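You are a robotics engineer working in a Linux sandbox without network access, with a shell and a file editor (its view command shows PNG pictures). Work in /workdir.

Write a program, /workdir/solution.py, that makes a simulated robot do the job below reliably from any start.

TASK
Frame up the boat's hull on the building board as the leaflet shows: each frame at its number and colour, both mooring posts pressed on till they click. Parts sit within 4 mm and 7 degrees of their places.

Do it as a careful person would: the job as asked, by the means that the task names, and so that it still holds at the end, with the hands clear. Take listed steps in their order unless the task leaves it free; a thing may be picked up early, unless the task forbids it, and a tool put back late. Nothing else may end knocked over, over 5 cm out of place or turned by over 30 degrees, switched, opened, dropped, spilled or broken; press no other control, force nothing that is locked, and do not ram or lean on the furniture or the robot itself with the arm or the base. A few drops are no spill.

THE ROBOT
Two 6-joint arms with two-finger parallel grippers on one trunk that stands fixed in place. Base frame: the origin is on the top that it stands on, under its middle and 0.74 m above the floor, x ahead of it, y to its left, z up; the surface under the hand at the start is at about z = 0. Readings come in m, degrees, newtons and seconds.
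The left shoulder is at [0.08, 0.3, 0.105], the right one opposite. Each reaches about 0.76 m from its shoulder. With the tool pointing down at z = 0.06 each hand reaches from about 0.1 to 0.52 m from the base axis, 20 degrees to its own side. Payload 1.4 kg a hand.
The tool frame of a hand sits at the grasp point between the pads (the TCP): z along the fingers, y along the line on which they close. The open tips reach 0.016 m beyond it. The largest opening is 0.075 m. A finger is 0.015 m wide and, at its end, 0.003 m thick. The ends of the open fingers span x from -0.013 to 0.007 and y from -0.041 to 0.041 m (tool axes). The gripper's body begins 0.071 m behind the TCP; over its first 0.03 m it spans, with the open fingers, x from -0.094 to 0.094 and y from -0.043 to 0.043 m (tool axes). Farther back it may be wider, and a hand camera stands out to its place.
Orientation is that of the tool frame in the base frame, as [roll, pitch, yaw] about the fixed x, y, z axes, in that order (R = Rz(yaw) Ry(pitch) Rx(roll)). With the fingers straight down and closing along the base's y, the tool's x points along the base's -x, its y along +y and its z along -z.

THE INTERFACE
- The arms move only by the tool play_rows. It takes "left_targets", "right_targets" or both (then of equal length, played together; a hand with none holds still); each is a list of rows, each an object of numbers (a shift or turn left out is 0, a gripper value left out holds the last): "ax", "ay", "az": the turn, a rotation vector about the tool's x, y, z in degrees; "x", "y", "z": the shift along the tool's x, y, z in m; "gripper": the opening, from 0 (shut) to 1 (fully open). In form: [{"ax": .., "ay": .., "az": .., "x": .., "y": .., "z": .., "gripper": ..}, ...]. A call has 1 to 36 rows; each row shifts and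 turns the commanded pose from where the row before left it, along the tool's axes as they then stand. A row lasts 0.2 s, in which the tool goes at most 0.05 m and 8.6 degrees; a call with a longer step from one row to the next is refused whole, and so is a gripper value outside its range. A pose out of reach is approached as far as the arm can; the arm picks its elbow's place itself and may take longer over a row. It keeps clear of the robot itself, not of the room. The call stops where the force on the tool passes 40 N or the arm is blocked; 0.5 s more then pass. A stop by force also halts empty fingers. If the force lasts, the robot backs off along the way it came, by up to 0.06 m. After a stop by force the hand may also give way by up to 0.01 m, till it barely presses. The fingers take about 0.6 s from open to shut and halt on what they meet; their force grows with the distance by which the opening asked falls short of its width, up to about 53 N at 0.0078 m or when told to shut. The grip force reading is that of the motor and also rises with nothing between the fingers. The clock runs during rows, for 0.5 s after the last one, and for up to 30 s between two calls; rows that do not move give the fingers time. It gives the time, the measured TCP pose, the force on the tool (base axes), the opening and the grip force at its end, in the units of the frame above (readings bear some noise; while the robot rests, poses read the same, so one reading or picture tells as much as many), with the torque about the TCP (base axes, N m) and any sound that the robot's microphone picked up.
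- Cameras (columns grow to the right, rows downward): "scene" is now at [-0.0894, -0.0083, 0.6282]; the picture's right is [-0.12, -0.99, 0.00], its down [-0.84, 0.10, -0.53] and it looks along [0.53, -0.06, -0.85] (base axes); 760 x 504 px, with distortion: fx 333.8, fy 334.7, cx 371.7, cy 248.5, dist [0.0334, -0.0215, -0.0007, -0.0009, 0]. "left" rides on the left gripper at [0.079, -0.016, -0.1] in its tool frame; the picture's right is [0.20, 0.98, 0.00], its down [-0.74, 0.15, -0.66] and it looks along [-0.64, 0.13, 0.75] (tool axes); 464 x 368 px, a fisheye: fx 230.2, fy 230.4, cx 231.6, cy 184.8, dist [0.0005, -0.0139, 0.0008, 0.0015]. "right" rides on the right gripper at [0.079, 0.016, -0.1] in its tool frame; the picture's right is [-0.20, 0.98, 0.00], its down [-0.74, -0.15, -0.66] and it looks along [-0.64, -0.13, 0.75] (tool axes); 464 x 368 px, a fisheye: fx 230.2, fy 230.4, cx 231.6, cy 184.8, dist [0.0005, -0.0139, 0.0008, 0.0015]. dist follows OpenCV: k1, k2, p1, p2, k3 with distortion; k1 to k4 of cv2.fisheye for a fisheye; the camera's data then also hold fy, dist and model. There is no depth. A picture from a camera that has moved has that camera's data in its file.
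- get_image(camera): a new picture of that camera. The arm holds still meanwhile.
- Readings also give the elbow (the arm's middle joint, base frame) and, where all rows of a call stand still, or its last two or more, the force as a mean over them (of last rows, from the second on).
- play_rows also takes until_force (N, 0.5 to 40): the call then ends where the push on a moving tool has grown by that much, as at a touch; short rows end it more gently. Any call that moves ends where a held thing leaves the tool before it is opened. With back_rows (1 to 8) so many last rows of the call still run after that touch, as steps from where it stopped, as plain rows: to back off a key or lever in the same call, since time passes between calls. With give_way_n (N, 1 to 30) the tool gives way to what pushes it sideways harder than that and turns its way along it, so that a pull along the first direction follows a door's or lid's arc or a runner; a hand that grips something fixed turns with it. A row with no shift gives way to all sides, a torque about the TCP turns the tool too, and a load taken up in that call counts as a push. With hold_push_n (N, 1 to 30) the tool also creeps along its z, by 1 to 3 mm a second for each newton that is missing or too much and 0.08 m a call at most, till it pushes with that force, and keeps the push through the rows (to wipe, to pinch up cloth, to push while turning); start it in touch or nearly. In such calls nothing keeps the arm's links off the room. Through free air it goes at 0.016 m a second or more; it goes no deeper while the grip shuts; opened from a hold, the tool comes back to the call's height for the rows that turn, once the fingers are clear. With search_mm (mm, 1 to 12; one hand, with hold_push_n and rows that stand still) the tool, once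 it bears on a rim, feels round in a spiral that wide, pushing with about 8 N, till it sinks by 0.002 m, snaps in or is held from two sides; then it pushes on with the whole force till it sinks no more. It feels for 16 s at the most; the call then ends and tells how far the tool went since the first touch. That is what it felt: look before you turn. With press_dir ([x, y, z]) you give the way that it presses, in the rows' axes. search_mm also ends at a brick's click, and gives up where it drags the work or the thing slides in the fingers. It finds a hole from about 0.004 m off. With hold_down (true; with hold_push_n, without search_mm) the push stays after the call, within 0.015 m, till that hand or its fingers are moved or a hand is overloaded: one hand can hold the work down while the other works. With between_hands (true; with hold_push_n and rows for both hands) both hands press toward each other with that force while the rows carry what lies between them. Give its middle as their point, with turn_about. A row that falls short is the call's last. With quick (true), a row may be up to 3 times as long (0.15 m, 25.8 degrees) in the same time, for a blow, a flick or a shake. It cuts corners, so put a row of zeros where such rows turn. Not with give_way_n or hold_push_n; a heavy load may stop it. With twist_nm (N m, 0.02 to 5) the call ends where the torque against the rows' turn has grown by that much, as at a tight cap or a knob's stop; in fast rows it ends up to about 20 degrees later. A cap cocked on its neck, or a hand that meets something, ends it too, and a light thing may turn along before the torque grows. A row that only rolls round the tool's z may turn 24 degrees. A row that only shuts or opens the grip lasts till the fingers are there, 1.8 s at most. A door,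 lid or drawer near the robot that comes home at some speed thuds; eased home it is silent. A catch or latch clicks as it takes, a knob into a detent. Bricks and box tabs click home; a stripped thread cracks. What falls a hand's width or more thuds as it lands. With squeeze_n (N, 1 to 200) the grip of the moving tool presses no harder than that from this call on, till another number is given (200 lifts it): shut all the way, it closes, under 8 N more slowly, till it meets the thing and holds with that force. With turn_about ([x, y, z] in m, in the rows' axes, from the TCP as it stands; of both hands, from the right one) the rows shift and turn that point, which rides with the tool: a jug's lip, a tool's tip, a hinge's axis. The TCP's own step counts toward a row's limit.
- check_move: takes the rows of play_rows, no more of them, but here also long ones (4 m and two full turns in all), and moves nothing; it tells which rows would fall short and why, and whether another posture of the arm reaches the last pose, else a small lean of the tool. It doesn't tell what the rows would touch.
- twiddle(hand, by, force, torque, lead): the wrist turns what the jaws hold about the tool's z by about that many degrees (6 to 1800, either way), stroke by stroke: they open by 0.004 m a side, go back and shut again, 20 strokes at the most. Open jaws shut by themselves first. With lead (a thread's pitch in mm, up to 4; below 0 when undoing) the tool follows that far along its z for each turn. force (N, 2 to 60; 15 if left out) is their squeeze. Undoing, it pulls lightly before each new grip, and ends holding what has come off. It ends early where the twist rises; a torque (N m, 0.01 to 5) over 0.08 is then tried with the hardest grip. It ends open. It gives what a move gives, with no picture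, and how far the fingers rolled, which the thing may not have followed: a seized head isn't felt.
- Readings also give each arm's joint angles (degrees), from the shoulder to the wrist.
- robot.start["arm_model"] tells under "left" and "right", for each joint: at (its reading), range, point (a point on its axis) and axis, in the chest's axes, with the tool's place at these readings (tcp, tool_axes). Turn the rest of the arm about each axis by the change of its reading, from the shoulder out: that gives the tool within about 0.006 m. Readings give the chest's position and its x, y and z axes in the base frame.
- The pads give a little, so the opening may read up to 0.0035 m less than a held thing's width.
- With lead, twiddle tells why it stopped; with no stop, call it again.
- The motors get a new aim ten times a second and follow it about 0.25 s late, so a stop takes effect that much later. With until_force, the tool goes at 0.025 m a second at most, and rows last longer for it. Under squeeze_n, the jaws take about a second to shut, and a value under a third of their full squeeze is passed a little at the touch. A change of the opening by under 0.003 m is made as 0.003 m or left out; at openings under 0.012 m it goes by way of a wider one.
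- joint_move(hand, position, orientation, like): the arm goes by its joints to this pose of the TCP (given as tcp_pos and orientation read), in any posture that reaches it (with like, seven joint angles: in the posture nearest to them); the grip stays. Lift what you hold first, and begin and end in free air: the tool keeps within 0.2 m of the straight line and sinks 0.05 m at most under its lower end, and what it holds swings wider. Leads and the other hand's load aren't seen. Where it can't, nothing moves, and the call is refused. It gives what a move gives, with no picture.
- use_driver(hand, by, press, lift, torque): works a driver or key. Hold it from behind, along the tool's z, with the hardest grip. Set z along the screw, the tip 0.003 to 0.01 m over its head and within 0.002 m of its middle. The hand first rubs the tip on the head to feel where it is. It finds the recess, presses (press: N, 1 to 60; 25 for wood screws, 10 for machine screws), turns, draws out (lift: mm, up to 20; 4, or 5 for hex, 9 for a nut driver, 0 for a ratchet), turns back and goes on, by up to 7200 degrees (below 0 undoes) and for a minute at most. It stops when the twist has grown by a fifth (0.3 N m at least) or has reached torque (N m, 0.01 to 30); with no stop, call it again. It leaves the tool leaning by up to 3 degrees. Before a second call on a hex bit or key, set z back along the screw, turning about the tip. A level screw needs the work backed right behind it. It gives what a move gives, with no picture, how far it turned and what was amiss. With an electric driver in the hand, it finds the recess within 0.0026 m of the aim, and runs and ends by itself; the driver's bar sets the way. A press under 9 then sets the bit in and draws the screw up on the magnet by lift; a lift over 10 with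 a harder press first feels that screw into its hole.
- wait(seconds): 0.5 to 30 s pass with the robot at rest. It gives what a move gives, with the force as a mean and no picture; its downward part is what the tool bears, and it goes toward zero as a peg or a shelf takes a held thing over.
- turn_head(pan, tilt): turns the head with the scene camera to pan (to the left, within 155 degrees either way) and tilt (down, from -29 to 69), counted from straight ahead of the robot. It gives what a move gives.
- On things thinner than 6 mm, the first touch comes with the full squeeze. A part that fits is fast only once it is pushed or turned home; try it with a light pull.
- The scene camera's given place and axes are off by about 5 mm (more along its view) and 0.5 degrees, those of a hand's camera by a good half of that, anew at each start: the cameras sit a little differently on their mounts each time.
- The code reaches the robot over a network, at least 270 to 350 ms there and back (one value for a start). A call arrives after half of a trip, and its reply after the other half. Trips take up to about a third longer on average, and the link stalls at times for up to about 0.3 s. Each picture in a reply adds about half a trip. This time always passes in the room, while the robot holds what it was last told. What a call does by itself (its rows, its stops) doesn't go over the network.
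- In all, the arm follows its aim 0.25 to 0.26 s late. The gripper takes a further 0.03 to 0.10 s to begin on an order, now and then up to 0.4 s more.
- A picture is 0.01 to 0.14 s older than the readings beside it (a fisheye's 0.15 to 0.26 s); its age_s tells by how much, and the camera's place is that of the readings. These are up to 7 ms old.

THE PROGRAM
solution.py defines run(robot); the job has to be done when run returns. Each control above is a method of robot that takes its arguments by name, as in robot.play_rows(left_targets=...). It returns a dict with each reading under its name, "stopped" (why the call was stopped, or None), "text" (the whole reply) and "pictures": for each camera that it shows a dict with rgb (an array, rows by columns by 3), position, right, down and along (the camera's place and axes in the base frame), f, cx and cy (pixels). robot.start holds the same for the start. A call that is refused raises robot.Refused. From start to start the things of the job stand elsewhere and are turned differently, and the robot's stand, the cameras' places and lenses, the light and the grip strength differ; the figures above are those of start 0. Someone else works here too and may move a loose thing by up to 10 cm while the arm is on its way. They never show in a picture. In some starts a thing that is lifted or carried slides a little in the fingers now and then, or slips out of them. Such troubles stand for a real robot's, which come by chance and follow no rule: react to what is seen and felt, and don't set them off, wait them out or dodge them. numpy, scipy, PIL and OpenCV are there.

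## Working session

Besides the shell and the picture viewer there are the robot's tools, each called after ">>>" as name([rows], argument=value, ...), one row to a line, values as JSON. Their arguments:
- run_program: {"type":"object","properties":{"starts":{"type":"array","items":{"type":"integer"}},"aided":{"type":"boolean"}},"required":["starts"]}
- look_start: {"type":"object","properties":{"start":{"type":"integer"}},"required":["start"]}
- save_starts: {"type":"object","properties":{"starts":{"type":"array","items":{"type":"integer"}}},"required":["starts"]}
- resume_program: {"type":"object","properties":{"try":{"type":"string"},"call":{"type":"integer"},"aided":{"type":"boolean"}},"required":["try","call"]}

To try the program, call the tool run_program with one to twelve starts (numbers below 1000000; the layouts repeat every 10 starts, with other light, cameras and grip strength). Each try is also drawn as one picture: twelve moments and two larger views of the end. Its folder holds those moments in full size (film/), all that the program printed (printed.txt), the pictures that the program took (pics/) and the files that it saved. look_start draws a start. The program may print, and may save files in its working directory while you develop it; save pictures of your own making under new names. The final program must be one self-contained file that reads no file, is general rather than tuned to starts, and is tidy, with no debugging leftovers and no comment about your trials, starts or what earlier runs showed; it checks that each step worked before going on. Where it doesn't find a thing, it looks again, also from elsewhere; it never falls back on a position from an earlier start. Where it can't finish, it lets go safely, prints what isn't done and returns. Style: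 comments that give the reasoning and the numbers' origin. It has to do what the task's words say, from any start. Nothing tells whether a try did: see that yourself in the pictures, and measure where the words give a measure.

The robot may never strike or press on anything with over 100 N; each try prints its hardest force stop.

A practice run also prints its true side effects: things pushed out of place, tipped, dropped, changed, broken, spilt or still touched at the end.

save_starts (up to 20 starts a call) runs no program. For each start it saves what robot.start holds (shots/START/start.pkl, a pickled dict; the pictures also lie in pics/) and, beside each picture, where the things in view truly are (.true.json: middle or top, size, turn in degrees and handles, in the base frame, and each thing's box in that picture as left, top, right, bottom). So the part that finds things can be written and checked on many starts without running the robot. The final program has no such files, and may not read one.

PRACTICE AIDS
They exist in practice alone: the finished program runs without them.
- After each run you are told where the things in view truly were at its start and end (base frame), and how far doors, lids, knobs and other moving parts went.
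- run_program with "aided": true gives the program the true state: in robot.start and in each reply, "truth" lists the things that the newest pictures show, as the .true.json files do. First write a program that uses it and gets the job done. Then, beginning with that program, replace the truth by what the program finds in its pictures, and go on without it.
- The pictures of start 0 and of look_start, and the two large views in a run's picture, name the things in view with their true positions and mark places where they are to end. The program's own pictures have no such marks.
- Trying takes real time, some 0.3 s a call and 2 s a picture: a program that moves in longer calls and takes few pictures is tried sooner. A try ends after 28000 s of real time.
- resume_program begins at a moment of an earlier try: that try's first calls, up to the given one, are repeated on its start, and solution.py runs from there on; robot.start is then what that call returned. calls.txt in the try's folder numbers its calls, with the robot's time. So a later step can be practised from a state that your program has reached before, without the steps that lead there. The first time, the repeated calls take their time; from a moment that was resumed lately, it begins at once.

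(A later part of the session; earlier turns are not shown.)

```bash
cd /workdir && wc src/*.py dev/harness.py dev/hook_drop.py && cat mk.sh && cat src/i_job.py
```

```text
    68    199   1648 src/a_base.py
   127    843   6786 src/b_shape.py
   284   1914  15379 src/c_vision.py
    87    677   4446 src/d_parts.py
    54    375   2621 src/e_kin.py
   246   1764  15132 src/f_find.py
   280   1918  15072 src/g_arm.py
   285   2254  16506 src/h_plan.py
   479   2995  26574 src/i_job.py
    91    698   5649 dev/harness.py
    57    388   3134 dev/hook_drop.py
  2058  14025 112947 total
#!/bin/bash
cd /workdir; (echo "import os; os.environ['OPENBLAS_NUM_THREADS']='1'"; for f in src/*.py; do cat $f; done; cat dev/harness.py "$@") > solution.py; python3 -c "import solution"
# ---------------------------------------------------------------- the job

class Job:
    def __init__(self, robot):
        self.robot, self.room = robot, Room()
        self.arms = [Arm(robot, side) for side in ("left", "right")]
        self.board = Node(np.eye(4), shape=board_shape())
        self.stand = Node(np.eye(4), shape=stand_shape())
        self.racks = [Node(np.eye(4), shape=rack_shape()) for _ in range(2)]
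        self.slots = [Seat(rack, pose(k * RACK_PITCH, 0, 10), 66) for rack in self.racks for k in range(4)]
        self.parts, self.last, self.mishaps, self.heel = make_parts(self.board), None, 0, 0.0
        self.steps = [self.parts[first:last] for first, last in ((0, 1), (1, 9), (9, 12), (12, 14), (14, 16), (16, 18))]
        (self.keel,), self.frames, self.beds, self.stringers, self.decks, self.posts = self.steps

    # ---- getting about

    def park(self, arm, posture=PARKED):
        """Fold the arm and swing it aside; only there does it stretch out, if at all."""
        parked, posture = (joints * [arm.sign, 1, 1, 1, 1, 1] for joints in (PARKED, posture))
        path = []
        if arm.aim[0] * arm.sign < PARKED[0] - 5:
            path = route(self.room, arm, np.append(np.clip(arm.aim[0], -50, 50), PARKED[1:]), arm.opening) + [parked]
        if path or np.abs(arm.aim - posture).max() > 3:
            arm.play(arm.paced(path + [posture], 48))

    def travel(self, arm, goal, opening=None):
        """Go by a safe way to a true tool pose."""
        for other in self.arms:
            if other is not arm and not other.held:
                self.park(other)
        arm.fix, arm.fresh, arm.lag, arm.glides = np.eye(4), True, np.zeros(6), 0
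        arm.note(arm.reply)
        joints = arm.joints_for(goal)
        if arm.aim[0] * arm.sign > PARKED[0] - 5:
            self.park(arm)
            arm.play(arm.paced([np.append(arm.sign * 50, PARKED[1:])], 48))
        path = route(self.room, arm, joints, max(arm.opening, opening or 0))
        if not arm.play(arm.paced(path, 32 if arm.held else 42, 1), opening):
            raise Mishap(f"the {arm.side} arm was stopped on its way ({arm.reply['stopped']})")

    # ---- the overview

    def overview(self, pan=0):
        for arm in self.arms:
            self.park(arm, OUT_OF_SIGHT)
        self.robot.turn_head(pan=pan, tilt=52)
        picture = self.robot.get_image(camera="scene")["pictures"]["scene"]
        return Search(View(picture, Node(camera_pose(picture))))

    def survey(self):
        """Find the board, the stand and the racks with all that is in them."""
        search = self.overview()
        score = search.locate(self.board, [self.board], "white", count=10)
        search.claim([self.board])
        self.keel.rest_in(Seat(self.stand, pose(-8.5, 0, 8), 24), on_table(1.5, 0.3))
        for stringer, (x, y) in zip(self.stringers, ((102.9, -39), (96.9, -79))):
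            stringer.rest_in(Seat(self.stand, pose(x, y, 18), 15), on_table(2, 0.7))
        bodies = [self.stand, self.keel] + self.stringers
        scores = [score, search.locate(self.stand, bodies, "wood", count=4)]
        search.claim(bodies)
        blank = Shape(self.frames[1].shape.solids[:1])
        for rack in self.racks:
            bodies = [rack] + [Node(slot.local, None, rack, blank) for slot in self.slots[:4]]
            scores.append(search.locate(rack, bodies, "wood", 180, 4))
            search.claim(bodies)
        # Which frame is in which slot shows in the coloured patch at its top.
        patch = np.stack(np.meshgrid([-1.0, 1], [-6, -2, 2, 6], [55, 59]), -1).reshape(-1, 3)
        seen = np.array([search.colour_at(apply(slot.world(), patch)) for slot in self.slots])
        misfit = seen - PAINT_LOG[[PAINT_INDEX[colour] for colour in COLOURS]][:, None]
        misfit = (hue_of(misfit) ** 2).sum(-1) + 0.5 * misfit.mean(-1) ** 2
        for frame, slot in zip(self.frames, linear_sum_assignment(misfit)[1]):
            frame.rest_in(self.slots[slot], [0.4, 1.5, 0.1, 0.5, 2, 0.5])
        self.room.bodies = [self.board, self.stand, *self.racks, self.keel, *self.frames, *self.stringers]
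        log("survey", np.round(scores, 2), linear_sum_assignment(misfit)[1] , step_of(self.board.local))
        self.find_loose(Search(search.view))

    def find_loose(self, search):
        """Find the parts that lie on the bare table, and map what else is there."""
        loose = [part for part in self.parts if part.seat is None or part.seat.bearer is None]
        self.room.bodies = [body for body in self.room.bodies if body not in loose]
        search.claim(self.room.bodies)
        for part in sorted(loose, key=lambda part: -np.ptp(part.shape.corners, axis=0).max()):
            part.parent = part.seat = None
            score = search.locate(part, [part], part.paint, part.period, 6)
            log("found", part.name, round(score, 2), step_of(part.local)[[0, 1, 5]])
            if score > 0.55:
                part.rest_in(Seat(None, part.local, 15), on_table(2, 3))
                search.claim([part])
                self.room.bodies.append(part)
        self.room.set_clutter(search.clutter())

    # ---- close looks

    def look(self, arm, targets, loose):
        """Fit the tool's pose and those of the `loose` nodes to a new picture of the hand's camera."""
        return fit([arm.picture()], targets, self.room.bodies, [arm.tool] + loose)

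    def boat(self):
        return [body for body in self.room.bodies if self.board in body.chain()]

    def calibrate(self, arm):
        """Learn where the camera sits from the fingers, and the joints' offsets from the board."""
        for k, (x, heading, pitch) in enumerate(((-40, 0, 35), (-110, 25, 25), (0, -55, 30))):
            tool = self.board.world() @ pose(arm.sign * x, -25, 110 - 10 * k, az=90) @ pointing(arm.sign * heading, pitch)
            tool = max((shifted(tool, [-back, 0, 0]) for back in range(0, 90, 10)),
                       key=lambda tool: min(leeway(arm.joints_for(tool)), 8))
            self.travel(arm, tool, (75, 45, 20)[k])
            view = arm.picture()
            view.fingers = arm.shells
            if k == 0:
                fit([view], arm.shells, self.room.bodies, [arm.camera])
            view.fingers = arm.fingers
            fit([view], [self.board], self.room.bodies, [arm.tool], tries=8)
            view.fingers = arm.shells
            result = fit([view], [self.board] + arm.shells, self.room.bodies, [arm.tool, arm.camera], 5)
            log("calibrate", arm.side, result.support(self.board), result.support(*arm.shells))
            if result.support(self.board)[0] > 0.6:
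                arm.learn(result)
                arm.camera.expect(arm.camera.local, result.spread(arm.camera) + np.diag([0.1] * 3 + [0.001] * 3))
            log("   ", arm.error, step_of(inv(arm.mount) @ arm.camera.local))

    def sight(self, arm, part, first):
        """Measure a part that is not in this hand."""
        root = part.chain()[-1]
        family = [body for body in self.room.bodies if root in body.chain()]
        upright = root.local[2, 2] > 0.999 and not part.seat.air
        if root is not self.board:
            shift, yaw = (6, 6 if root is part else 2.5) if first else (1, 1)
            root.expect(root.local, on_table(shift, yaw) if upright else [3 if first else 1] * 6)
        free = list(dict.fromkeys(node for node in (arm.tool, root, part) if node is not self.board))
        view, trials = arm.picture(), []
        starts = [node.local for node in free]
        for yaw in (0, 90) if first and upright and part in self.beds and part is root else (0,):  # a bed is all but square
            for node, start in zip(free, starts):
                node.local = start
            part.expect(part.local @ pose(az=yaw)) if yaw else None
            result = fit([view], family, self.room.bodies, free)
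            trials.append((merit(result.sets, free) / max(len(result.which), 1), result, [node.local for node in free]))
            log("      sight", part.name, trials[-1][0], result.support(part), result.support(*family), step_of(inv(root.prior) @ root.local), step_of(inv(part.prior) @ part.local))
        _, result, poses = max(trials, key=lambda trial: trial[0])
        for node, found in zip(free, poses):
            node.local = found
        share, count = result.support(part)
        if share < 0.5 or count < 12:
            part.seat = None
            raise Mishap(f"the {part.name} is not where it was seen")
        arm.learn(result)

    def watch(self, arm, first=False):
        """Measure the held part and, near it, the boat."""
        part = arm.held
        loose = [arm.palm] + [other for other in [self.keel] + self.frames * (part not in self.frames) + self.decks if other.done]
        if self.keel.done:
            self.keel.expect(self.keel.prior)  # it rights itself when it is left alone
        result = self.look(arm, self.boat() + [part], loose)
        log("      watch", result.support(part), result.support(*self.boat()), "tool", step_of(inv(arm.tool.prior) @ arm.tool.local), "palm", step_of(arm.palm.local))
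        arm.learn(result)
        if first:  # lower down, the boat may hide the part
            arm.palm.expect(arm.palm.local)

    def views_of(self, place):
        """Pictures of a place from above and from two sides, by the arm that gets there more easily."""
        def viewpoints(arm):
            ahead = np.arctan2(*(place - arm.foot[:3, 3])[1::-1]) / DEG
            for heading, pitch in ((0, 0), (-70, 20), (70, 20)):
                # 30 mm to the camera's side of the fingers, the place shows clear of them.
                tools = np.array([pose(*place) @ pointing(ahead + heading * share, pitch + more) @ pose(-30, 0, -back)
                                  for more, share, back in itertools.product((0, 15, 30, 45), (1, 0.6), (105, 140))])
                joints = arm.joints_for(tools)
                good = (leeway(joints) > 4) & (self.room.clearance(arm, joints, FULL_OPENING, floor=80) > 12)
                yield from [(k, tools[k]) for k in np.nonzero(good)[0][:1]]

        options = {arm: list(viewpoints(arm)) for arm in self.arms}
        arm = min(self.arms, key=lambda arm: sum(k - 20 for k, _ in options[arm]) - arm.sign * place[1] / 100)
        views = []
        for _, tool in options[arm]:
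            self.travel(arm, tool, FULL_OPENING)
            views.append(arm.snapshot())
        return views

    # ---- handling

    def take(self, part, move):
        arm, hold = move.arm, move.hold

        def over(height):
            tool = part.world() @ hold
            return shifted(tool, outward(tool) * height)

        part.expect(part.local @ move.way)
        self.travel(arm, over(LOOK_HEIGHT), move.width + 2 * OPEN_GAP)
        expected = part.world()
        self.sight(arm, part, True)
        if norm(turn_of(inv(expected) @ part.world())) > 30:
            return False
        offsets, out = apply(part.world(), part.shape.points) - (over(0) @ TIP)[:3, 3], outward(over(0))
        above = 8 + (offsets @ out)[np.linalg.norm(np.cross(offsets, out), axis=1) < move.width / 2 + 18].max()
        for _ in range(3):
            arm.glide(over(above))
            self.sight(arm, part, False)
            off = (inv(over(above) @ TIP) @ arm.tool.world() @ TIP)[:3, 3]
            log("  over", off)
            if norm(off) < 1.8:
                break
        if not arm.play(arm.line(over(0), 6), until_force=18):
            raise Mishap(f"the fingers met something on the way to the {part.name}")
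        off = step_of(inv(over(0)) @ arm.tool.world())
        arm.grip(0)
        log("closed", arm.opening, "off", off)
        if not -4 < arm.opening - move.width < 3 or arm.opening < 1.5:
            arm.grip(move.width + 2 * OPEN_GAP)
            raise Mishap(f"the fingers did not close on the {part.name} as they should")
        # The pads centre the part and square it up; the rest stays as it was seen.
        arm.palm.expect(np.eye(4), [1.2, 0.4, 1.2, 0.8, 1.5, 0.6])
        part.parent, arm.held = arm.palm, part
        part.expect(inv(hold @ pose(off[0], 0, off[2], 0, off[4], 0)))
        rise, part.seat = part.seat.rise, None
        for giver in self.arms:
            if giver is not arm and giver.held:
                self.let_go(giver, 60)
        if not arm.play(arm.line(pose(z=rise) @ arm.tool.world(), 10)):
            raise Mishap(f"the {part.name} did not come free")
        return True

    def let_go(self, arm, distance):
        self.room.bodies = [body for body in self.room.bodies if body.parent is not arm.tool]
        arm.held = None
        arm.grip(arm.opening + 2 * RELEASE_GAP + 3)
        arm.play(arm.line(shifted(arm.tool.world(), outward(arm.tool.world()) * distance), 12, 1))

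    def line_up(self, arm, part, seat, at, place, play, stroke):
        """Bring the part to hover at `place`; `at` is where the command now puts it.

        A stroke up and down frees the joints, and they then follow a correction to about 0.4 mm."""
        for _ in range(4):
            off = self.unrocked(part, seat) - place
            if (np.abs(off[:2]) < 0.7 * play)[play > 0].all() and -1.3 < off[2] < 3:
                break
            heights = np.array([0.6, 1, 1, 0.7, 0.45, 0.25, 0.1, 0, 0]) * stroke
            arm.shift((place - at + np.outer(heights, UP)) @ seat.world()[:3, :3].T)
            self.watch(arm)
            at = place + (self.unrocked(part, seat) - place).clip(-4, 4) * [0.8, 0.8, 0.6] * np.append(play > 0, True)
            log("  peck", part.error(seat) - np.append(place, [0, seat.tilt, 0]), self.unrocked(part, seat) - place)
        return at

    def unrocked(self, part, seat):
        """The part's offset from where the seat would be, were the boat not rocked by the touch."""
        if seat.bearer is not self.keel:
            return part.error(seat)[:3]
        resting = self.keel.world() @ pose(ax=self.heel - turn_of(self.keel.local)[0])
        return part.error(Seat(None, resting @ seat.local, 0))[:3]

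    def lower(self, arm, part, seat, hunches):
        """Take the part down through its gates; where it catches, lift it and try a little aside."""
        at, index = part.error(seat)[:3], 0
        for _ in range(10):
            gate = seat.gates[index]
            place = gate.hover(seat.tilt) + hunches[index].best()
            if gate.play.any():
                stroke = min(seat.gates[index - 1].height - 4 - place[2], 10) if index else 10
                at = self.line_up(arm, part, seat, at, place, gate.play, stroke)
                if self.askew(part, seat) > 2.5:
                    return False
            tried = self.unrocked(part, seat)
            if gate.draw:
                passed, at = self.draw_on(arm, part, seat, at, place, gate)
            else:
                way = np.linspace(place, np.append(place[:2], gate.height - 5), 5)
                arm.shift((way - at)[int(norm(place - at) < 0.3):] @ seat.world()[:3, :3].T)
                at = way[-1]
                log("  gate", gate.height, part.error(seat))
                if gate.height and (gate.level(part.error(seat)) > gate.height - 3 or gate.ends.any()):
                    self.watch(arm)
                passed = not gate.height or gate.level(part.error(seat)) < gate.height - 1.8
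            if not passed:
                log("  STUCK", part.error(seat))
                index = np.argmin([abs(other.height - other.level(part.error(seat))) for other in seat.gates[:index + 1]])
                hunches[index].miss((tried - seat.gates[index].place)[:2])
            elif gate is seat.gates[-1]:
                way = np.linspace(at, at * [1, 1, 0] - 4 * UP, 3 + int(abs(at[2]) / 3))[1:]
                arm.shift((way - at) @ seat.world()[:3, :3].T)
                return True
            else:
                index += 1
        return False

    def draw_on(self, arm, part, seat, at, place, gate):
        """Feel a hole onto its peg or tab; returns whether it is on, and the new `at`.

        Tilted and set down short of its place, the part has the peg's edge in its hole.  It is drawn along,
        pressing with about 5 N, till the hole's wall must have met the peg, and is then set upright."""
        def follow(start, *legs):
            steps = [start]
            for end, rows in legs:
                steps += list(np.linspace(steps[-1], end, rows + 1)[1:])
            poses = np.array([seat.world() @ pose(x, y, z, ay=tilt) for x, y, z, tilt in steps])
            arm.nudge(poses[1:] @ inv(poses[0]))

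        (x, y, _), height, tilt = place, gate.height, seat.tilt
        end = np.array([x / 3, y, height - 8])
        follow([*at, tilt], ([*place, tilt], 1 + 2 * (at[2] > place[2] + 3)), ([x, y, height - 4, tilt], 4),
               ([gate.draw, y, height - 5, tilt], 14), ([x / 3, y, height - 6, tilt], 6), ([*end, 0], 5))
        log("  upright", part.error(seat), arm.reply[arm.side + "_force"])
        if part.error(seat)[2] < height - 1.5:
            self.watch(arm)
            log("  seen", part.error(seat))
            if part.error(seat)[2] < height - 2 and norm(self.unrocked(part, seat)[:2]) < 4:
                return True, end
        hover = np.append(place[:2], seat.gates[0].hover(tilt)[2])
        follow([*end, 0], ([*hover, 0], 5), ([*hover + 10 * UP, tilt], 3), ([*hover + 3 * UP, tilt], 3), ([*hover, tilt], 3), ([*hover, tilt], 1))
        self.watch(arm)
        log("  lifted", part.error(seat))
        return False, hover + (self.unrocked(part, seat) - hover).clip(-4, 4) * 0.8

    @staticmethod
    def askew(part, seat):
        """How far the part is turned from the way it should go in; 1 is just tolerable."""
        turned = part.error(seat)[3:] - [0, seat.tilt, 0]
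        swing = np.abs(np.cross(turned * DEG, part.shape.corners)).max(0)
        return max(*(swing / [1.2, 1.2, 2.2 + seat.tilt]), norm(turned) / 1.5)

    @staticmethod
    def press(arm, point, most):
        """Push straight down at a point, harder and harder up to `most` newtons, till a post clicks."""
        change, start = arm.springs(point) @ UP, arm.aim
        for push in range(3, most + 1, 3):
            if arm.snapped or not arm.play([start - change * (push - 1.5), start - change * push]):
                break
            log("  press", push, arm.snapped, arm.reply[arm.side + "_force"])
        arm.play(arm.paced([start], 6))

    def thumb(self, arm, post):
        """Press a post that stands on its peg home with the shut fingers' ends."""
        upright = self.viewpoint(arm, post.world()[:3, 3], 20)

        def over(height):
            return shifted(upright, apply(post.world(), post.shape.high * UP) + height * UP - (upright @ TIP)[:3, 3])

        self.travel(arm, over(LOOK_HEIGHT), 0)
        for height in (12, 6, 6):
            self.sight(arm, post, False)
            arm.glide(over(height))
        arm.play(arm.line(over(-4), 3))
        self.press(arm, post.world()[:3, 3], 30)
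        arm.play(arm.line(over(LOOK_HEIGHT), 10, 1), 40)

    def insert(self, arm, part, seat):
        hover, hunches = seat.gates[0].hover(seat.tilt) + 2 * UP, [Hunch(gate) for gate in seat.gates]
        self.travel(arm, self.carrying(arm, seat, np.append(hover[:2], seat.rise)))
        for _ in range(4):
            self.watch(arm, True)
            for _ in range(5):
                arm.glide(self.carrying(arm, seat, hover))
                self.watch(arm)
                log("  hover", part.error(seat) - np.append(hover, [0, seat.tilt, 0]))
                if norm(part.error(seat)[:2] - hover[:2]) < 3 and self.askew(part, seat) < 1:
                    break
            self.heel = turn_of(self.keel.local)[0]
            if self.lower(arm, part, seat, hunches):
                return
            arm.shift(np.outer(np.arange(4, max(hover[2] + 16 - part.error(seat)[2], 9), 4), UP))
        raise Mishap(f"the {part.name} does not go in")

    @staticmethod
    def carrying(arm, seat, offset):
        """The tool pose that holds the part so far from a seat."""
        return seat.world() @ pose(*offset, ay=seat.tilt) @ inv(arm.held.world()) @ arm.tool.world()

    def put(self, arm, part, seat):
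        if seat.air:
            self.travel(arm, self.carrying(arm, seat, 0 * UP))
            part.rest_in(seat, [3] * 6)
            self.room.bodies += hand_bodies(arm.tool, arm.opening)
            return
        if seat.gates:
            arm.snapped = False
            self.insert(arm, part, seat)
            if part in self.posts:
                self.press(arm, part.world()[:3, 3], 18)  # any harder, and it slides in the fingers
            log("  down", part.error(seat))
        else:
            self.travel(arm, pose(z=seat.rise) @ self.carrying(arm, seat, 0 * UP))
            arm.play(arm.line(pose(z=-6) @ self.carrying(arm, seat, 0 * UP), 4))
        arm.shift([2 * UP, 4 * UP])
        if not seat.gates:
            off = inv(seat.local) @ part.world()
            seat = Seat(None, shifted(seat.local, seat.local[:3, :3] @ off[:3, 3] * (1 - UP)), seat.rise)
        part.rest_in(seat, [0.7, 1, 3, 1.5, 1.5, 1] if seat.gates else on_table(2, 3))
        self.let_go(arm, 35)
        if part in self.beds and seat.gates:  # the frames hide a bed from where the hand now is
            self.travel(arm, self.viewpoint(arm, seat.world()[:3, 3], 30))
        self.sight(arm, part, not seat.gates)
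        if part in self.posts and seat.gates and not arm.snapped and norm(part.error(seat)[:2]) < 4:
            self.thumb(arm, part)
            self.sight(arm, part, False)
        log("RESULT", part.name, part.error(seat))
        if seat.gates and not (self.seated(part, seat) and (arm.snapped or part not in self.posts)):
            part.rest_in(Seat(seat.bearer, part.local, seat.rise), [1] * 6)
            raise Mishap(f"the {part.name} does not sit right")
        if seat.gates:
            part.expect(seat.local, [0.4, 0.4, 0.2, 0.5, 0.1, 0.15] if part is self.keel else [0.3, 0.2, 0.2, 0.3, 0.6, 1.5])
        part.done = seat in part.homes

    @staticmethod
    def seated(part, seat):
        """The task allows 4 mm and 7 degrees; a part that has caught is, at one end, as high as that gate."""
        error, ends = part.error(seat), part.shape.corners * [1, 0, 1]
        off = apply(pose(*error), ends) - ends
        lowest = min(gate.height for gate in seat.gates if gate.height)
        return norm(off.mean(0)[:2]) < 3.5 and off[:, 2].max() < min(0.6 * lowest, 5) and norm(error[3:]) < 6.5

    def viewpoint(self, arm, place, pitch):
        """A tool pose that looks at a place on the boat from the robot's side."""
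        tool = pose(*place + 60 * UP, az=yaw_of(self.board.world()) + 90) @ pose(-20) @ pointing(0, pitch)
        return max((tool @ pose(back, 0, 0) for back in range(0, 90, 10)), key=lambda tool: min(leeway(arm.joints_for(tool)), 8))

    # ---- deciding

    def vacant(self, part, seats):
        middles = [apply(other.seat.world(), other.middle) for other in self.parts
                   if other is not part and other.seat and other.paint == part.paint and other is not self.keel]
        return [seat for seat in seats if all(norm(apply(seat.world(), part.middle) - middle) > 8 for middle in middles)]

    def table_stops(self, part, face, count=3):
        """Roomy places near the table's middle for the part to lie on one of its faces, at eight turns."""
        lying = pose(z=-apply(face, part.shape.corners - part.middle)[:, 2].min()) @ face @ pose(*-part.middle)
        places = np.array(list(itertools.product(range(170, 400, 15), range(-180, 181, 15), [0])), float)
        seats = []
        for yaw in range(0, 360, 45):
            outline = apply(pose(az=yaw) @ lying, part.shape.points[::len(part.shape.points) // 30])
            points = (places[:, None] + outline).reshape(-1, 3)
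            gaps = self.room.distance(points, np.full(len(points), 50.0), [part]).reshape(len(places), -1).min(1)
            rating = np.where(gaps > 10, gaps - np.hypot(places[:, 0] - 300, places[:, 1]) / 10, -np.inf)
            for _ in range(count):
                best = places[rating.argmax()]
                seats += [Seat(None, pose(*best, az=yaw) @ lying, 20)] * int(np.isfinite(rating.max()))
                rating[np.linalg.norm(places - best, axis=1) < 50] = -np.inf
        return seats

    def plan(self, part):
        """Home if one grip serves both ends; else by way of a stop, or of the other hand."""
        planner = Planner(self.room, self.arms, part, self.vacant(part, part.homes), part.grips)
        move = planner.home()
        if move and move.price < STOP_PRICE + 2:
            return move
        if part in self.frames:
            stops = self.vacant(part, [seat for frame in self.frames if frame is not part for seat in frame.homes])
        else:
            stops = [] if part is self.keel else self.table_stops(part, part.faces[0])
        return cheapest([move, planner.to_stop(stops, part.grips)])

    def choose(self, parts):
        """The next move.  A part that is on its way goes on; otherwise the hardest goes first, while there is room."""
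        moves = [(part, self.plan(part)) for part in parts if part.seat and self.vacant(part, part.homes)]
        return max((entry for entry in moves if entry[1]), key=lambda entry: entry[1].price + 100 * (entry[0] is self.last), default=None)

    def build(self):
        if not self.room.bodies:
            self.survey()
            for arm in self.arms:
                self.calibrate(arm)
        for group in self.steps:
            while not all(part.done for part in group):
                checkpoint(self)
                if any(part.seat is None for part in group):
                    self.find_loose(self.overview())
                part, move = self.choose([part for part in group if not part.done])
                self.last = part
                log("PLAN", part.name, move.arm.side, "home" if move.seat in part.homes else "stop", round(np.arccos(-move.hold[2, 2]) / DEG), apply(move.hold, [0, 0, 10]), move.price)
                try:
                    if self.take(part, move):
                        self.put(move.arm, part, move.seat)
                except Mishap as mishap:
                    log("MISHAP", mishap)
                    self.mishaps += 1
                    if move.arm.held or self.mishaps > 4 or part.seat is None and part.parent is not None:
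                        raise
        for arm in self.arms:
            self.park(arm)
```

```bash
cd /workdir && cat src/h_plan.py
```

```text
# ---------------------------------------------------------------- parts, grips and seats

def pinches(places, headings, level, width):
    """Ways to hold an upright part, as (tool pose in the part's frame, width, price).

    A place is (x, y, the height that no finger may pass, price); the pads are to meet the part at height `level`."""
    rows = []
    for (x, y, floor, price), heading, pitch in itertools.product(places, headings, range(-15, 61, 5)):
        rise = 5.6 * abs(np.sin(pitch * DEG))  # half the tip's width
        ahead = max(level - floor - rise, 0) * np.tan(pitch * DEG) * 0.6
        tip = pose(x, y, floor + rise, az=heading) @ pose(ahead) @ pointing(0, pitch)
        rows.append((tip @ inv(TIP), width, price + (max(pitch - 25, -pitch, 0) / 15) ** 2))
    return rows


def clamps(points, axis, width, depths):
    """Ways to hold a fallen part from any side, closing along one of its axes with the tips so far past a point."""
    closing = (pose(az=-90), np.eye(4), pose(ax=90))[axis]
    return [(pose(*point) @ closing @ pose(ay=angle) @ pose(z=depth, az=flip) @ inv(TIP), width, 8 / (1 + depth))
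            for point, depth, angle, flip in itertools.product(points, depths, range(0, 360, 10), (0, 180))]


class Grips:
    def __init__(self, rows):
        self.poses, self.widths, self.prices = map(np.array, zip(*rows))


class Gate:
    """A height above its seat at which a part can catch, at one of its `ends`, on its way down.

    It is to pass so far `aside` in x and y; the `play` in x and y is 0 where that way does not matter.
    A gate that is too tight to be hit is felt for, with a `draw` to that x."""

    def __init__(self, height, play, aside=(0, 0), ends=(0,), draw=0):
        self.height, self.play, self.ends, self.draw = height, np.array(play, float), np.array(ends), draw
        self.place = np.append(aside, height).astype(float)

    def level(self, error):
        """The height of the part's highest end."""
        return error[2] + (-self.ends * error[4] * DEG).max()

    def hover(self, tilt):
        """Where the part's lowest end is a good 2 mm above the gate, even when it is 0.3 degrees off."""
        return self.place + UP * (2 + (self.ends * tilt * DEG).max() + np.ptp(self.ends) / 200)


class Hunch:
    """The odds of where a gate lies by the pictures' measure, which is a little biased.  Each miss rules out a place."""

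    OFFSETS = np.stack(np.meshgrid(*[np.linspace(-3, 3, 61)] * 2), -1)

    def __init__(self, gate):
        self.play = gate.play
        spread = np.square(self.OFFSETS / 0.6).sum(-1)
        self.odds = np.exp(-spread / 2) + 0.04 * np.exp(-spread / 12)

    def miss(self, offset):
        gap = (self.OFFSETS - offset) * (self.play > 0) / (self.play + 1e-9)
        self.odds *= 1 - 0.8 * np.exp(-np.square(gap).sum(-1))

    def best(self):
        """Where to aim, given that the arm scatters by 0.3 mm."""
        odds = cv2.GaussianBlur(self.odds, (0, 0), 3)
        return np.append(self.OFFSETS[np.unravel_index(odds.argmax(), odds.shape)] * (self.play > 0), 0)


class Seat:
    """A place for a part, in the frame of what bears it (None for the table, or in the `air`).

    The part is clear of its neighbours `rise` above the place, and goes in with this `tilt` about y."""

    def __init__(self, bearer, local, rise, gates=(), tilt=0.0, air=False):
        self.bearer, self.local, self.rise, self.gates, self.tilt, self.air = bearer, local, rise, gates, tilt, air

    def world(self):
        return self.local if self.bearer is None else self.bearer.world() @ self.local

    def passes(self):
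        """Offsets, in the room, at which the hand needs room on its way in and out."""
        offsets = [0 * UP, 10 * UP] + ([gate.place + 8 * UP for gate in self.gates] or [20 * UP])
        offsets = np.array(offsets + [np.append(offsets[2][:2], max(self.rise, LOOK_HEIGHT))])
        return offsets * UP + offsets * (1 - UP) @ self.world()[:3, :3].T


class Part(Node):
    """A loose part; it looks the same after a turn by `period` (1 for a round one), and so in all its `ways`.

    The `grips` can put it into one of its `homes`, the `rescues` only get it off the table, where it
    can lie on one of its `faces` (given as turns)."""

    def __init__(self, name, shape, paint, period, homes, grips, rescues=(), faces=()):
        super().__init__(np.eye(4), on_table(1, 1), None, shape)
        self.name, self.paint, self.period, self.homes = name, paint, period, homes
        self.middle, self.faces = shape.corners.mean(0), [np.eye(4)] + [pose(0, 0, 0, *face) for face in faces]
        self.radius = norm(shape.high - self.middle)
        turns = [pose(az=yaw) for yaw in range(0, 360, max(period, 30))]
        if len(shape.solids) == 1 and shape.solids[0].is_box:  # a plain bar has no top or bottom
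            turns += [one @ pose(ax=180) for one in turns]
        self.ways = np.array([pose(*self.middle) @ one @ pose(*-self.middle) for one in turns])
        self.grips, self.rescues = Grips(grips), Grips(grips + [row for row in rescues if self.spares(*row[:2])])
        self.seat, self.done = None, False

    def spares(self, hold, width):
        """Whether the open hand keeps clear of the part."""
        balls = hand_balls(1, width + 2 * OPEN_GAP)
        return (self.shape.distance(apply(hold, balls[:, :3]), balls[:, 3] + 4) > balls[:, 3] + 2).all()

    def distance_between(self, one, other):
        """How far the part's corners are, at most, from one pose to the other."""
        corners = apply(one, self.shape.corners)
        return min(np.linalg.norm(apply(other @ way, self.shape.corners) - corners, axis=1).max() for way in self.ways)

    def rest_in(self, seat, doubt):
        self.seat, self.parent = seat, seat.bearer
        self.expect(seat.local, doubt)

    def error(self, seat):
        """The step from the seat to where the part is, the nearest way round."""
        step = min((step_of(inv(seat.world()) @ self.world() @ way) for way in self.ways), key=lambda step: norm(step[3:]))
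        return step * [1, 1, 1, 1, 1, self.period > 1]


def make_parts(board):
    """The parts in the leaflet's order."""
    # The keel passes the blocks well clear of the stern stop, then slides back to it and dips its bow behind the bow stop.
    gates = [Gate(22, (0, 1.2), (12, 0), (-165, 160)), Gate(9, (1.5, 0), (-1.5, 0), (180,))]
    keel = Part("keel", keel_shape(), "ply", 360, [Seat(board, pose(z=BOARD_TOP), 50, gates, 0.6)],
                pinches([(x, 0, 16, (x / 50) ** 2) for x in range(-120, 121, 40)], (0, 180), 28, 6),
                clamps([(x, 0, 20) for x in (-40, 0, 40)], 2, 40, (2, 6)), [(90, 0, 0), (-90, 0, 0)])
    parts = [keel]
    for k, x in enumerate(STATIONS):
        homes = [Seat(keel, pose(x, 0, 6, az=yaw), 70, [Gate(34, (1.2, 2.5)), Gate(14, (0, 1.1))]) for yaw in (0, 180)]
        sides = [(0, SECTIONS[k][level] - 2, LEVELS[level] - 4) for level in (5, 4, 3)]
        # The tongue between the notches is 38 mm wide; it counts as less, so that the open fingers stand mid-notch.
        tongue = clamps([(0, 0, 56)], 1, 35.5 if k < 7 else 64.5, (0.5, 2.5, 4)) * (k > 0)
        parts.append(Part(f"frame {k + 1}", frame_shape(k), "ply", 180, homes,
                          pinches([(0, y, 38, (y / 10) ** 2) for y in (-14, -7, 0, 7, 14)], (90,), 48, 4),
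                          clamps([(0, 11, 30)], 2, 60, (1, 2.5, 6)) + clamps(sides + [(0, 11, 3)], 0, 4, (7, 12)) + tongue,
                          [(0, 90, 0)]))
    for name, paint, x, side in (("servo bed", "navy", -40, 26), ("motor bed", "copper", 0, 32), ("ballast saddle", "lead", 40, 24)):
        # A bed goes in between the frames on the robot's side of the keel, since the arms barely reach that high over it.
        homes = [Seat(keel, pose(x, 0, 28, az=90 - 90 * sign), 50, [Gate(38, (1.2, 0), (0, -13 * sign)), Gate(12, (0, 1))])
                 for sign in (1, -1)]
        places = [(x, 0, side - depth, (x / 5) ** 2 + price) for x in (-3, 0, 3, 6) for depth, price in ((12, 0), (8.5, 2))]
        parts.append(Part(name, bed_shape(paint), paint, 180, homes, pinches(places, (0,), side - 5, 36),
                          clamps([(0, 0, 16)], 1, 36, (4,)) + clamps([(0, 0, 16)], 0, 33, (4,)),
                          [(90, 0, 0), (0, 90, 0), (180, 0, 0)]))
    # The camera cannot see a held stringer's far end.  So the near end goes in first and is set against
    # the end frame; the far end then drops in by itself.
    gates = [Gate(10, (2, 0.9), (-2.5, 0), (0, 37)), Gate(0, (1, 0), (0.3, 0))]
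    homes = [Seat(keel, pose(0, y, 56, az=yaw) @ pose(100), 25, gates, 3) for y in (NOTCH_Y, -NOTCH_Y) for yaw in (0, 180)]
    for name in ("first stringer", "second stringer"):
        parts.append(Part(name, stringer_shape(), "cedar", 180, homes, pinches([(-20, 0, -1, 0), (20, 0, -1, 2)], (0, 180), 5, 8),
                          clamps([(-100, 0, 5)], 2, 10, (3,)) + clamps([(-100, 0, 5)], 1, 8, (4,)), [(90, 0, 0)]))
    for name, end in (("afterdeck", -1), ("foredeck", 1)):
        places = [(-end * 44.8, 0, 5.5, 0)]
        gates = [Gate(15.5, (2, 0.8), (2.5 * end, 0)), Gate(4.3, (0, 0), (2.5 * end, 0), draw=-7 * end)]
        homes = [Seat(keel, pose(end * PEG_X, 0, SHEER), 30, gates, 4 * end)]
        parts.append(Part(name, deck_shape(end), "deck", 360, homes,
                          pinches(places, (0, 180), 11, 26) + pinches(places, (90, 270), 11, 27.6)))
    gates = [Gate(11.5, (1.4, 0.6), (-0.8, 0), draw=5)]
    homes = [Seat(keel, pose(x, 0, 70, az=90), 25, gates, -5) for x in (-PEG_X, PEG_X)]
    grips = [row for heading in range(-60, 61, 30) for row in pinches([(0, 0, 5, (heading / 30) ** 2)], (heading,), 13, 16)]
    for name in ("first post", "second post"):
        parts.append(Part(name, post_shape(), "brass", 1, homes, grips, clamps([(0, 0, 7)], 1, 16, (5,)), [(0, 90, 0)]))
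    return parts


# ---------------------------------------------------------------- planning

OPEN_GAP, RELEASE_GAP = 5.0, 2.5  # between each finger and the part, before taking it and after letting go
LOOK_HEIGHT = 40.0
STOP_PRICE = 7.0
Move = collections.namedtuple("Move", "price arm way hold width seat")


def outward(tools):
    """The way in which open fingers come off what lies between them: upward if they can, else straight back."""
    closing = tools[..., :3, 1]
    return unit(np.where(np.abs(closing[..., 2:]) < 0.85, UP - closing * closing[..., 2:], -tools[..., :3, 2]))


def cheapest(moves):
    return min((move for move in moves if move and np.isfinite(move.price)), key=lambda move: move.price, default=None)


class Planner:
    """Finds a part's next move by pricing every arm, grip and seat."""

    def __init__(self, room, arms, part, homes, grips):
        self.room, self.arms, self.part, self.homes, self.grips = room, arms, part, homes, grips
        self.ends = {arm: self.strain(arm, homes, grips, RELEASE_GAP) for arm in arms}

    def strain(self, arm, seats, grips, gap, chosen=True):
        """For each seat and each grip, the price of the hand's lack of room there.

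        8 mm of room are plenty; near a joint's limit, a degree counts as a millimetre."""
        tools = np.array([seat.world() @ pose(ay=seat.tilt) for seat in seats])[:, None] @ grips.poses
        passes = np.stack([seat.passes() for seat in seats], 1)[:, :, None]
        stack = np.repeat(tools[None], len(passes), 0)
        stack[..., :3, 3] += passes * (1 - UP) + passes[..., 2:] * outward(tools)
        joints = arm.joints_for(stack)
        ease = np.minimum(leeway(joints).min(0) - 2, 8.0) * chosen
        stretched = ((36 - joints[:-1, ..., 2].min(0)).clip(0) / 5) ** 2  # a nearly straight elbow is hard to steer
        for width, there in itertools.product(set(grips.widths), joints):
            some = (ease > 0) & (grips.widths == width)
            if some.any():
                gaps = self.room.clearance(arm, there[some], width + 2 * gap, without=[self.part], floor=-2, enough=8)
                ease[some] = np.minimum(ease[some], gaps)
        return np.where(ease > 0, (8 - ease) ** 2 / 8 + 3 / (ease + 0.2).clip(0.2) + stretched, np.inf)

    def takes(self, arm, places, grips, chosen=True):
        """Prices by place, way and grip; a place is a pose and how far the part has to rise from it."""
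        seats = [Seat(None, place @ way, rise) for place, rise in places for way in self.part.ways]
        return self.strain(arm, seats, grips, OPEN_GAP, chosen).reshape(len(places), len(self.part.ways), -1) + grips.prices

    def onward(self, arm, stops):
        """The price of bringing the part home from each of the stops."""
        end = self.ends[arm].min(0)
        return (self.takes(arm, [(stop.world(), stop.rise) for stop in stops], self.grips, np.isfinite(end)) + end).min((1, 2))

    def starts(self, grips):
        holders = [arm for arm in self.arms if arm.held is self.part]
        return {arm: self.takes(arm, [(self.part.world(), self.part.seat.rise)], grips)[0] for arm in self.arms if arm not in holders}

    def move(self, arm, grips, start, seats, ends):
        prices = start.min(0) + ends
        seat, grip = np.unravel_index(prices.argmin(), prices.shape)
        return Move(prices.min(), arm, self.part.ways[start[:, grip].argmin()], grips.poses[grip], grips.widths[grip], seats[seat])

    def home(self):
        grips = self.grips
        return cheapest(self.move(arm, grips, start, self.homes, self.ends[arm]) for arm, start in self.starts(grips).items())

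    def to_stop(self, stops, grips, onward=None):
        """The best move to one of the stops; unless given, the price of going home from there counts too."""
        if not stops:
            return None
        if onward is None:
            onward = np.min([self.onward(arm, stops) for arm in self.arms], 0)
        moves = []
        for arm, start in self.starts(grips).items():
            ends = self.strain(arm, stops, grips, RELEASE_GAP, np.isfinite(start.min(0) + onward[:, None]))
            moves.append(self.move(arm, grips, start, stops, ends + onward[:, None] + STOP_PRICE))
        return cheapest(moves)

    def to_other_hand(self):
        """The best way to hold the part up, upright, so that the other hand can take it home."""
        grips, moves = self.part.rescues, []
        stops = [Seat(None, pose(x, y, z, az=yaw) @ pose(*-self.part.middle), 10, air=True)
                 for x, y, z, yaw in itertools.product((260, 330), (-70, 0, 70), (170, 230), range(0, 360, 30))]
        for arm, start in self.starts(grips).items():
            (other,) = set(self.arms) - {arm}
            onward = self.onward(other, stops)
            ends = self.strain(arm, stops, grips, RELEASE_GAP, np.isfinite(start.min(0) + onward[:, None]))
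            for _ in range(25):  # the giving hand is in the way, so the best grips are priced again with it
                move = self.move(arm, grips, start, stops, ends + onward[:, None])
                if not np.isfinite(move.price):
                    break
                hand = hand_bodies(Node(move.seat.world() @ move.hold), move.width)
                self.room.bodies += hand
                more = self.onward(other, [move.seat])[0] - onward[stops.index(move.seat)]
                del self.room.bodies[-len(hand):]
                moves.append(move._replace(price=move.price + more + 2 * STOP_PRICE))
                ends[:, (grips.poses == move.hold).all((1, 2))] = np.inf
        return cheapest(moves)


def route(room, arm, goal, opening):
    """Joints from here to the goal, with the shoulder raising the hand over what lies between."""
    load = None
    if arm.held:
        load = apply(inv(arm.tool.world()) @ arm.held.world(), arm.held.shape.points[::12])
    ways = np.linspace(arm.aim, goal, 3 + int(np.abs(goal - arm.aim).max() / 6))
    lifts = np.arange(0, 64, 3.0)
    grid = ways[:, None] - lifts[:, None] * np.eye(6)[1]
    # Nothing that may have been overlooked on the table is higher than 70 mm.
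    gaps = room.clearance(arm, grid.reshape(-1, 6), opening, load, [arm.held], floor=70).reshape(len(ways), -1)
    wanted = np.minimum(gaps.max(1, keepdims=True) - 1, 25)
    needed = lifts[(gaps >= wanted).argmax(1)]
    needed = np.max([np.roll(np.pad(needed, 1, "edge"), shift)[1:-1] for shift in (-1, 0, 1)], 0)
    needed = np.minimum(np.maximum.accumulate(needed), np.maximum.accumulate(needed[::-1])[::-1])
    return [*(ways - needed[:, None] * np.eye(6)[1]), goal]
```

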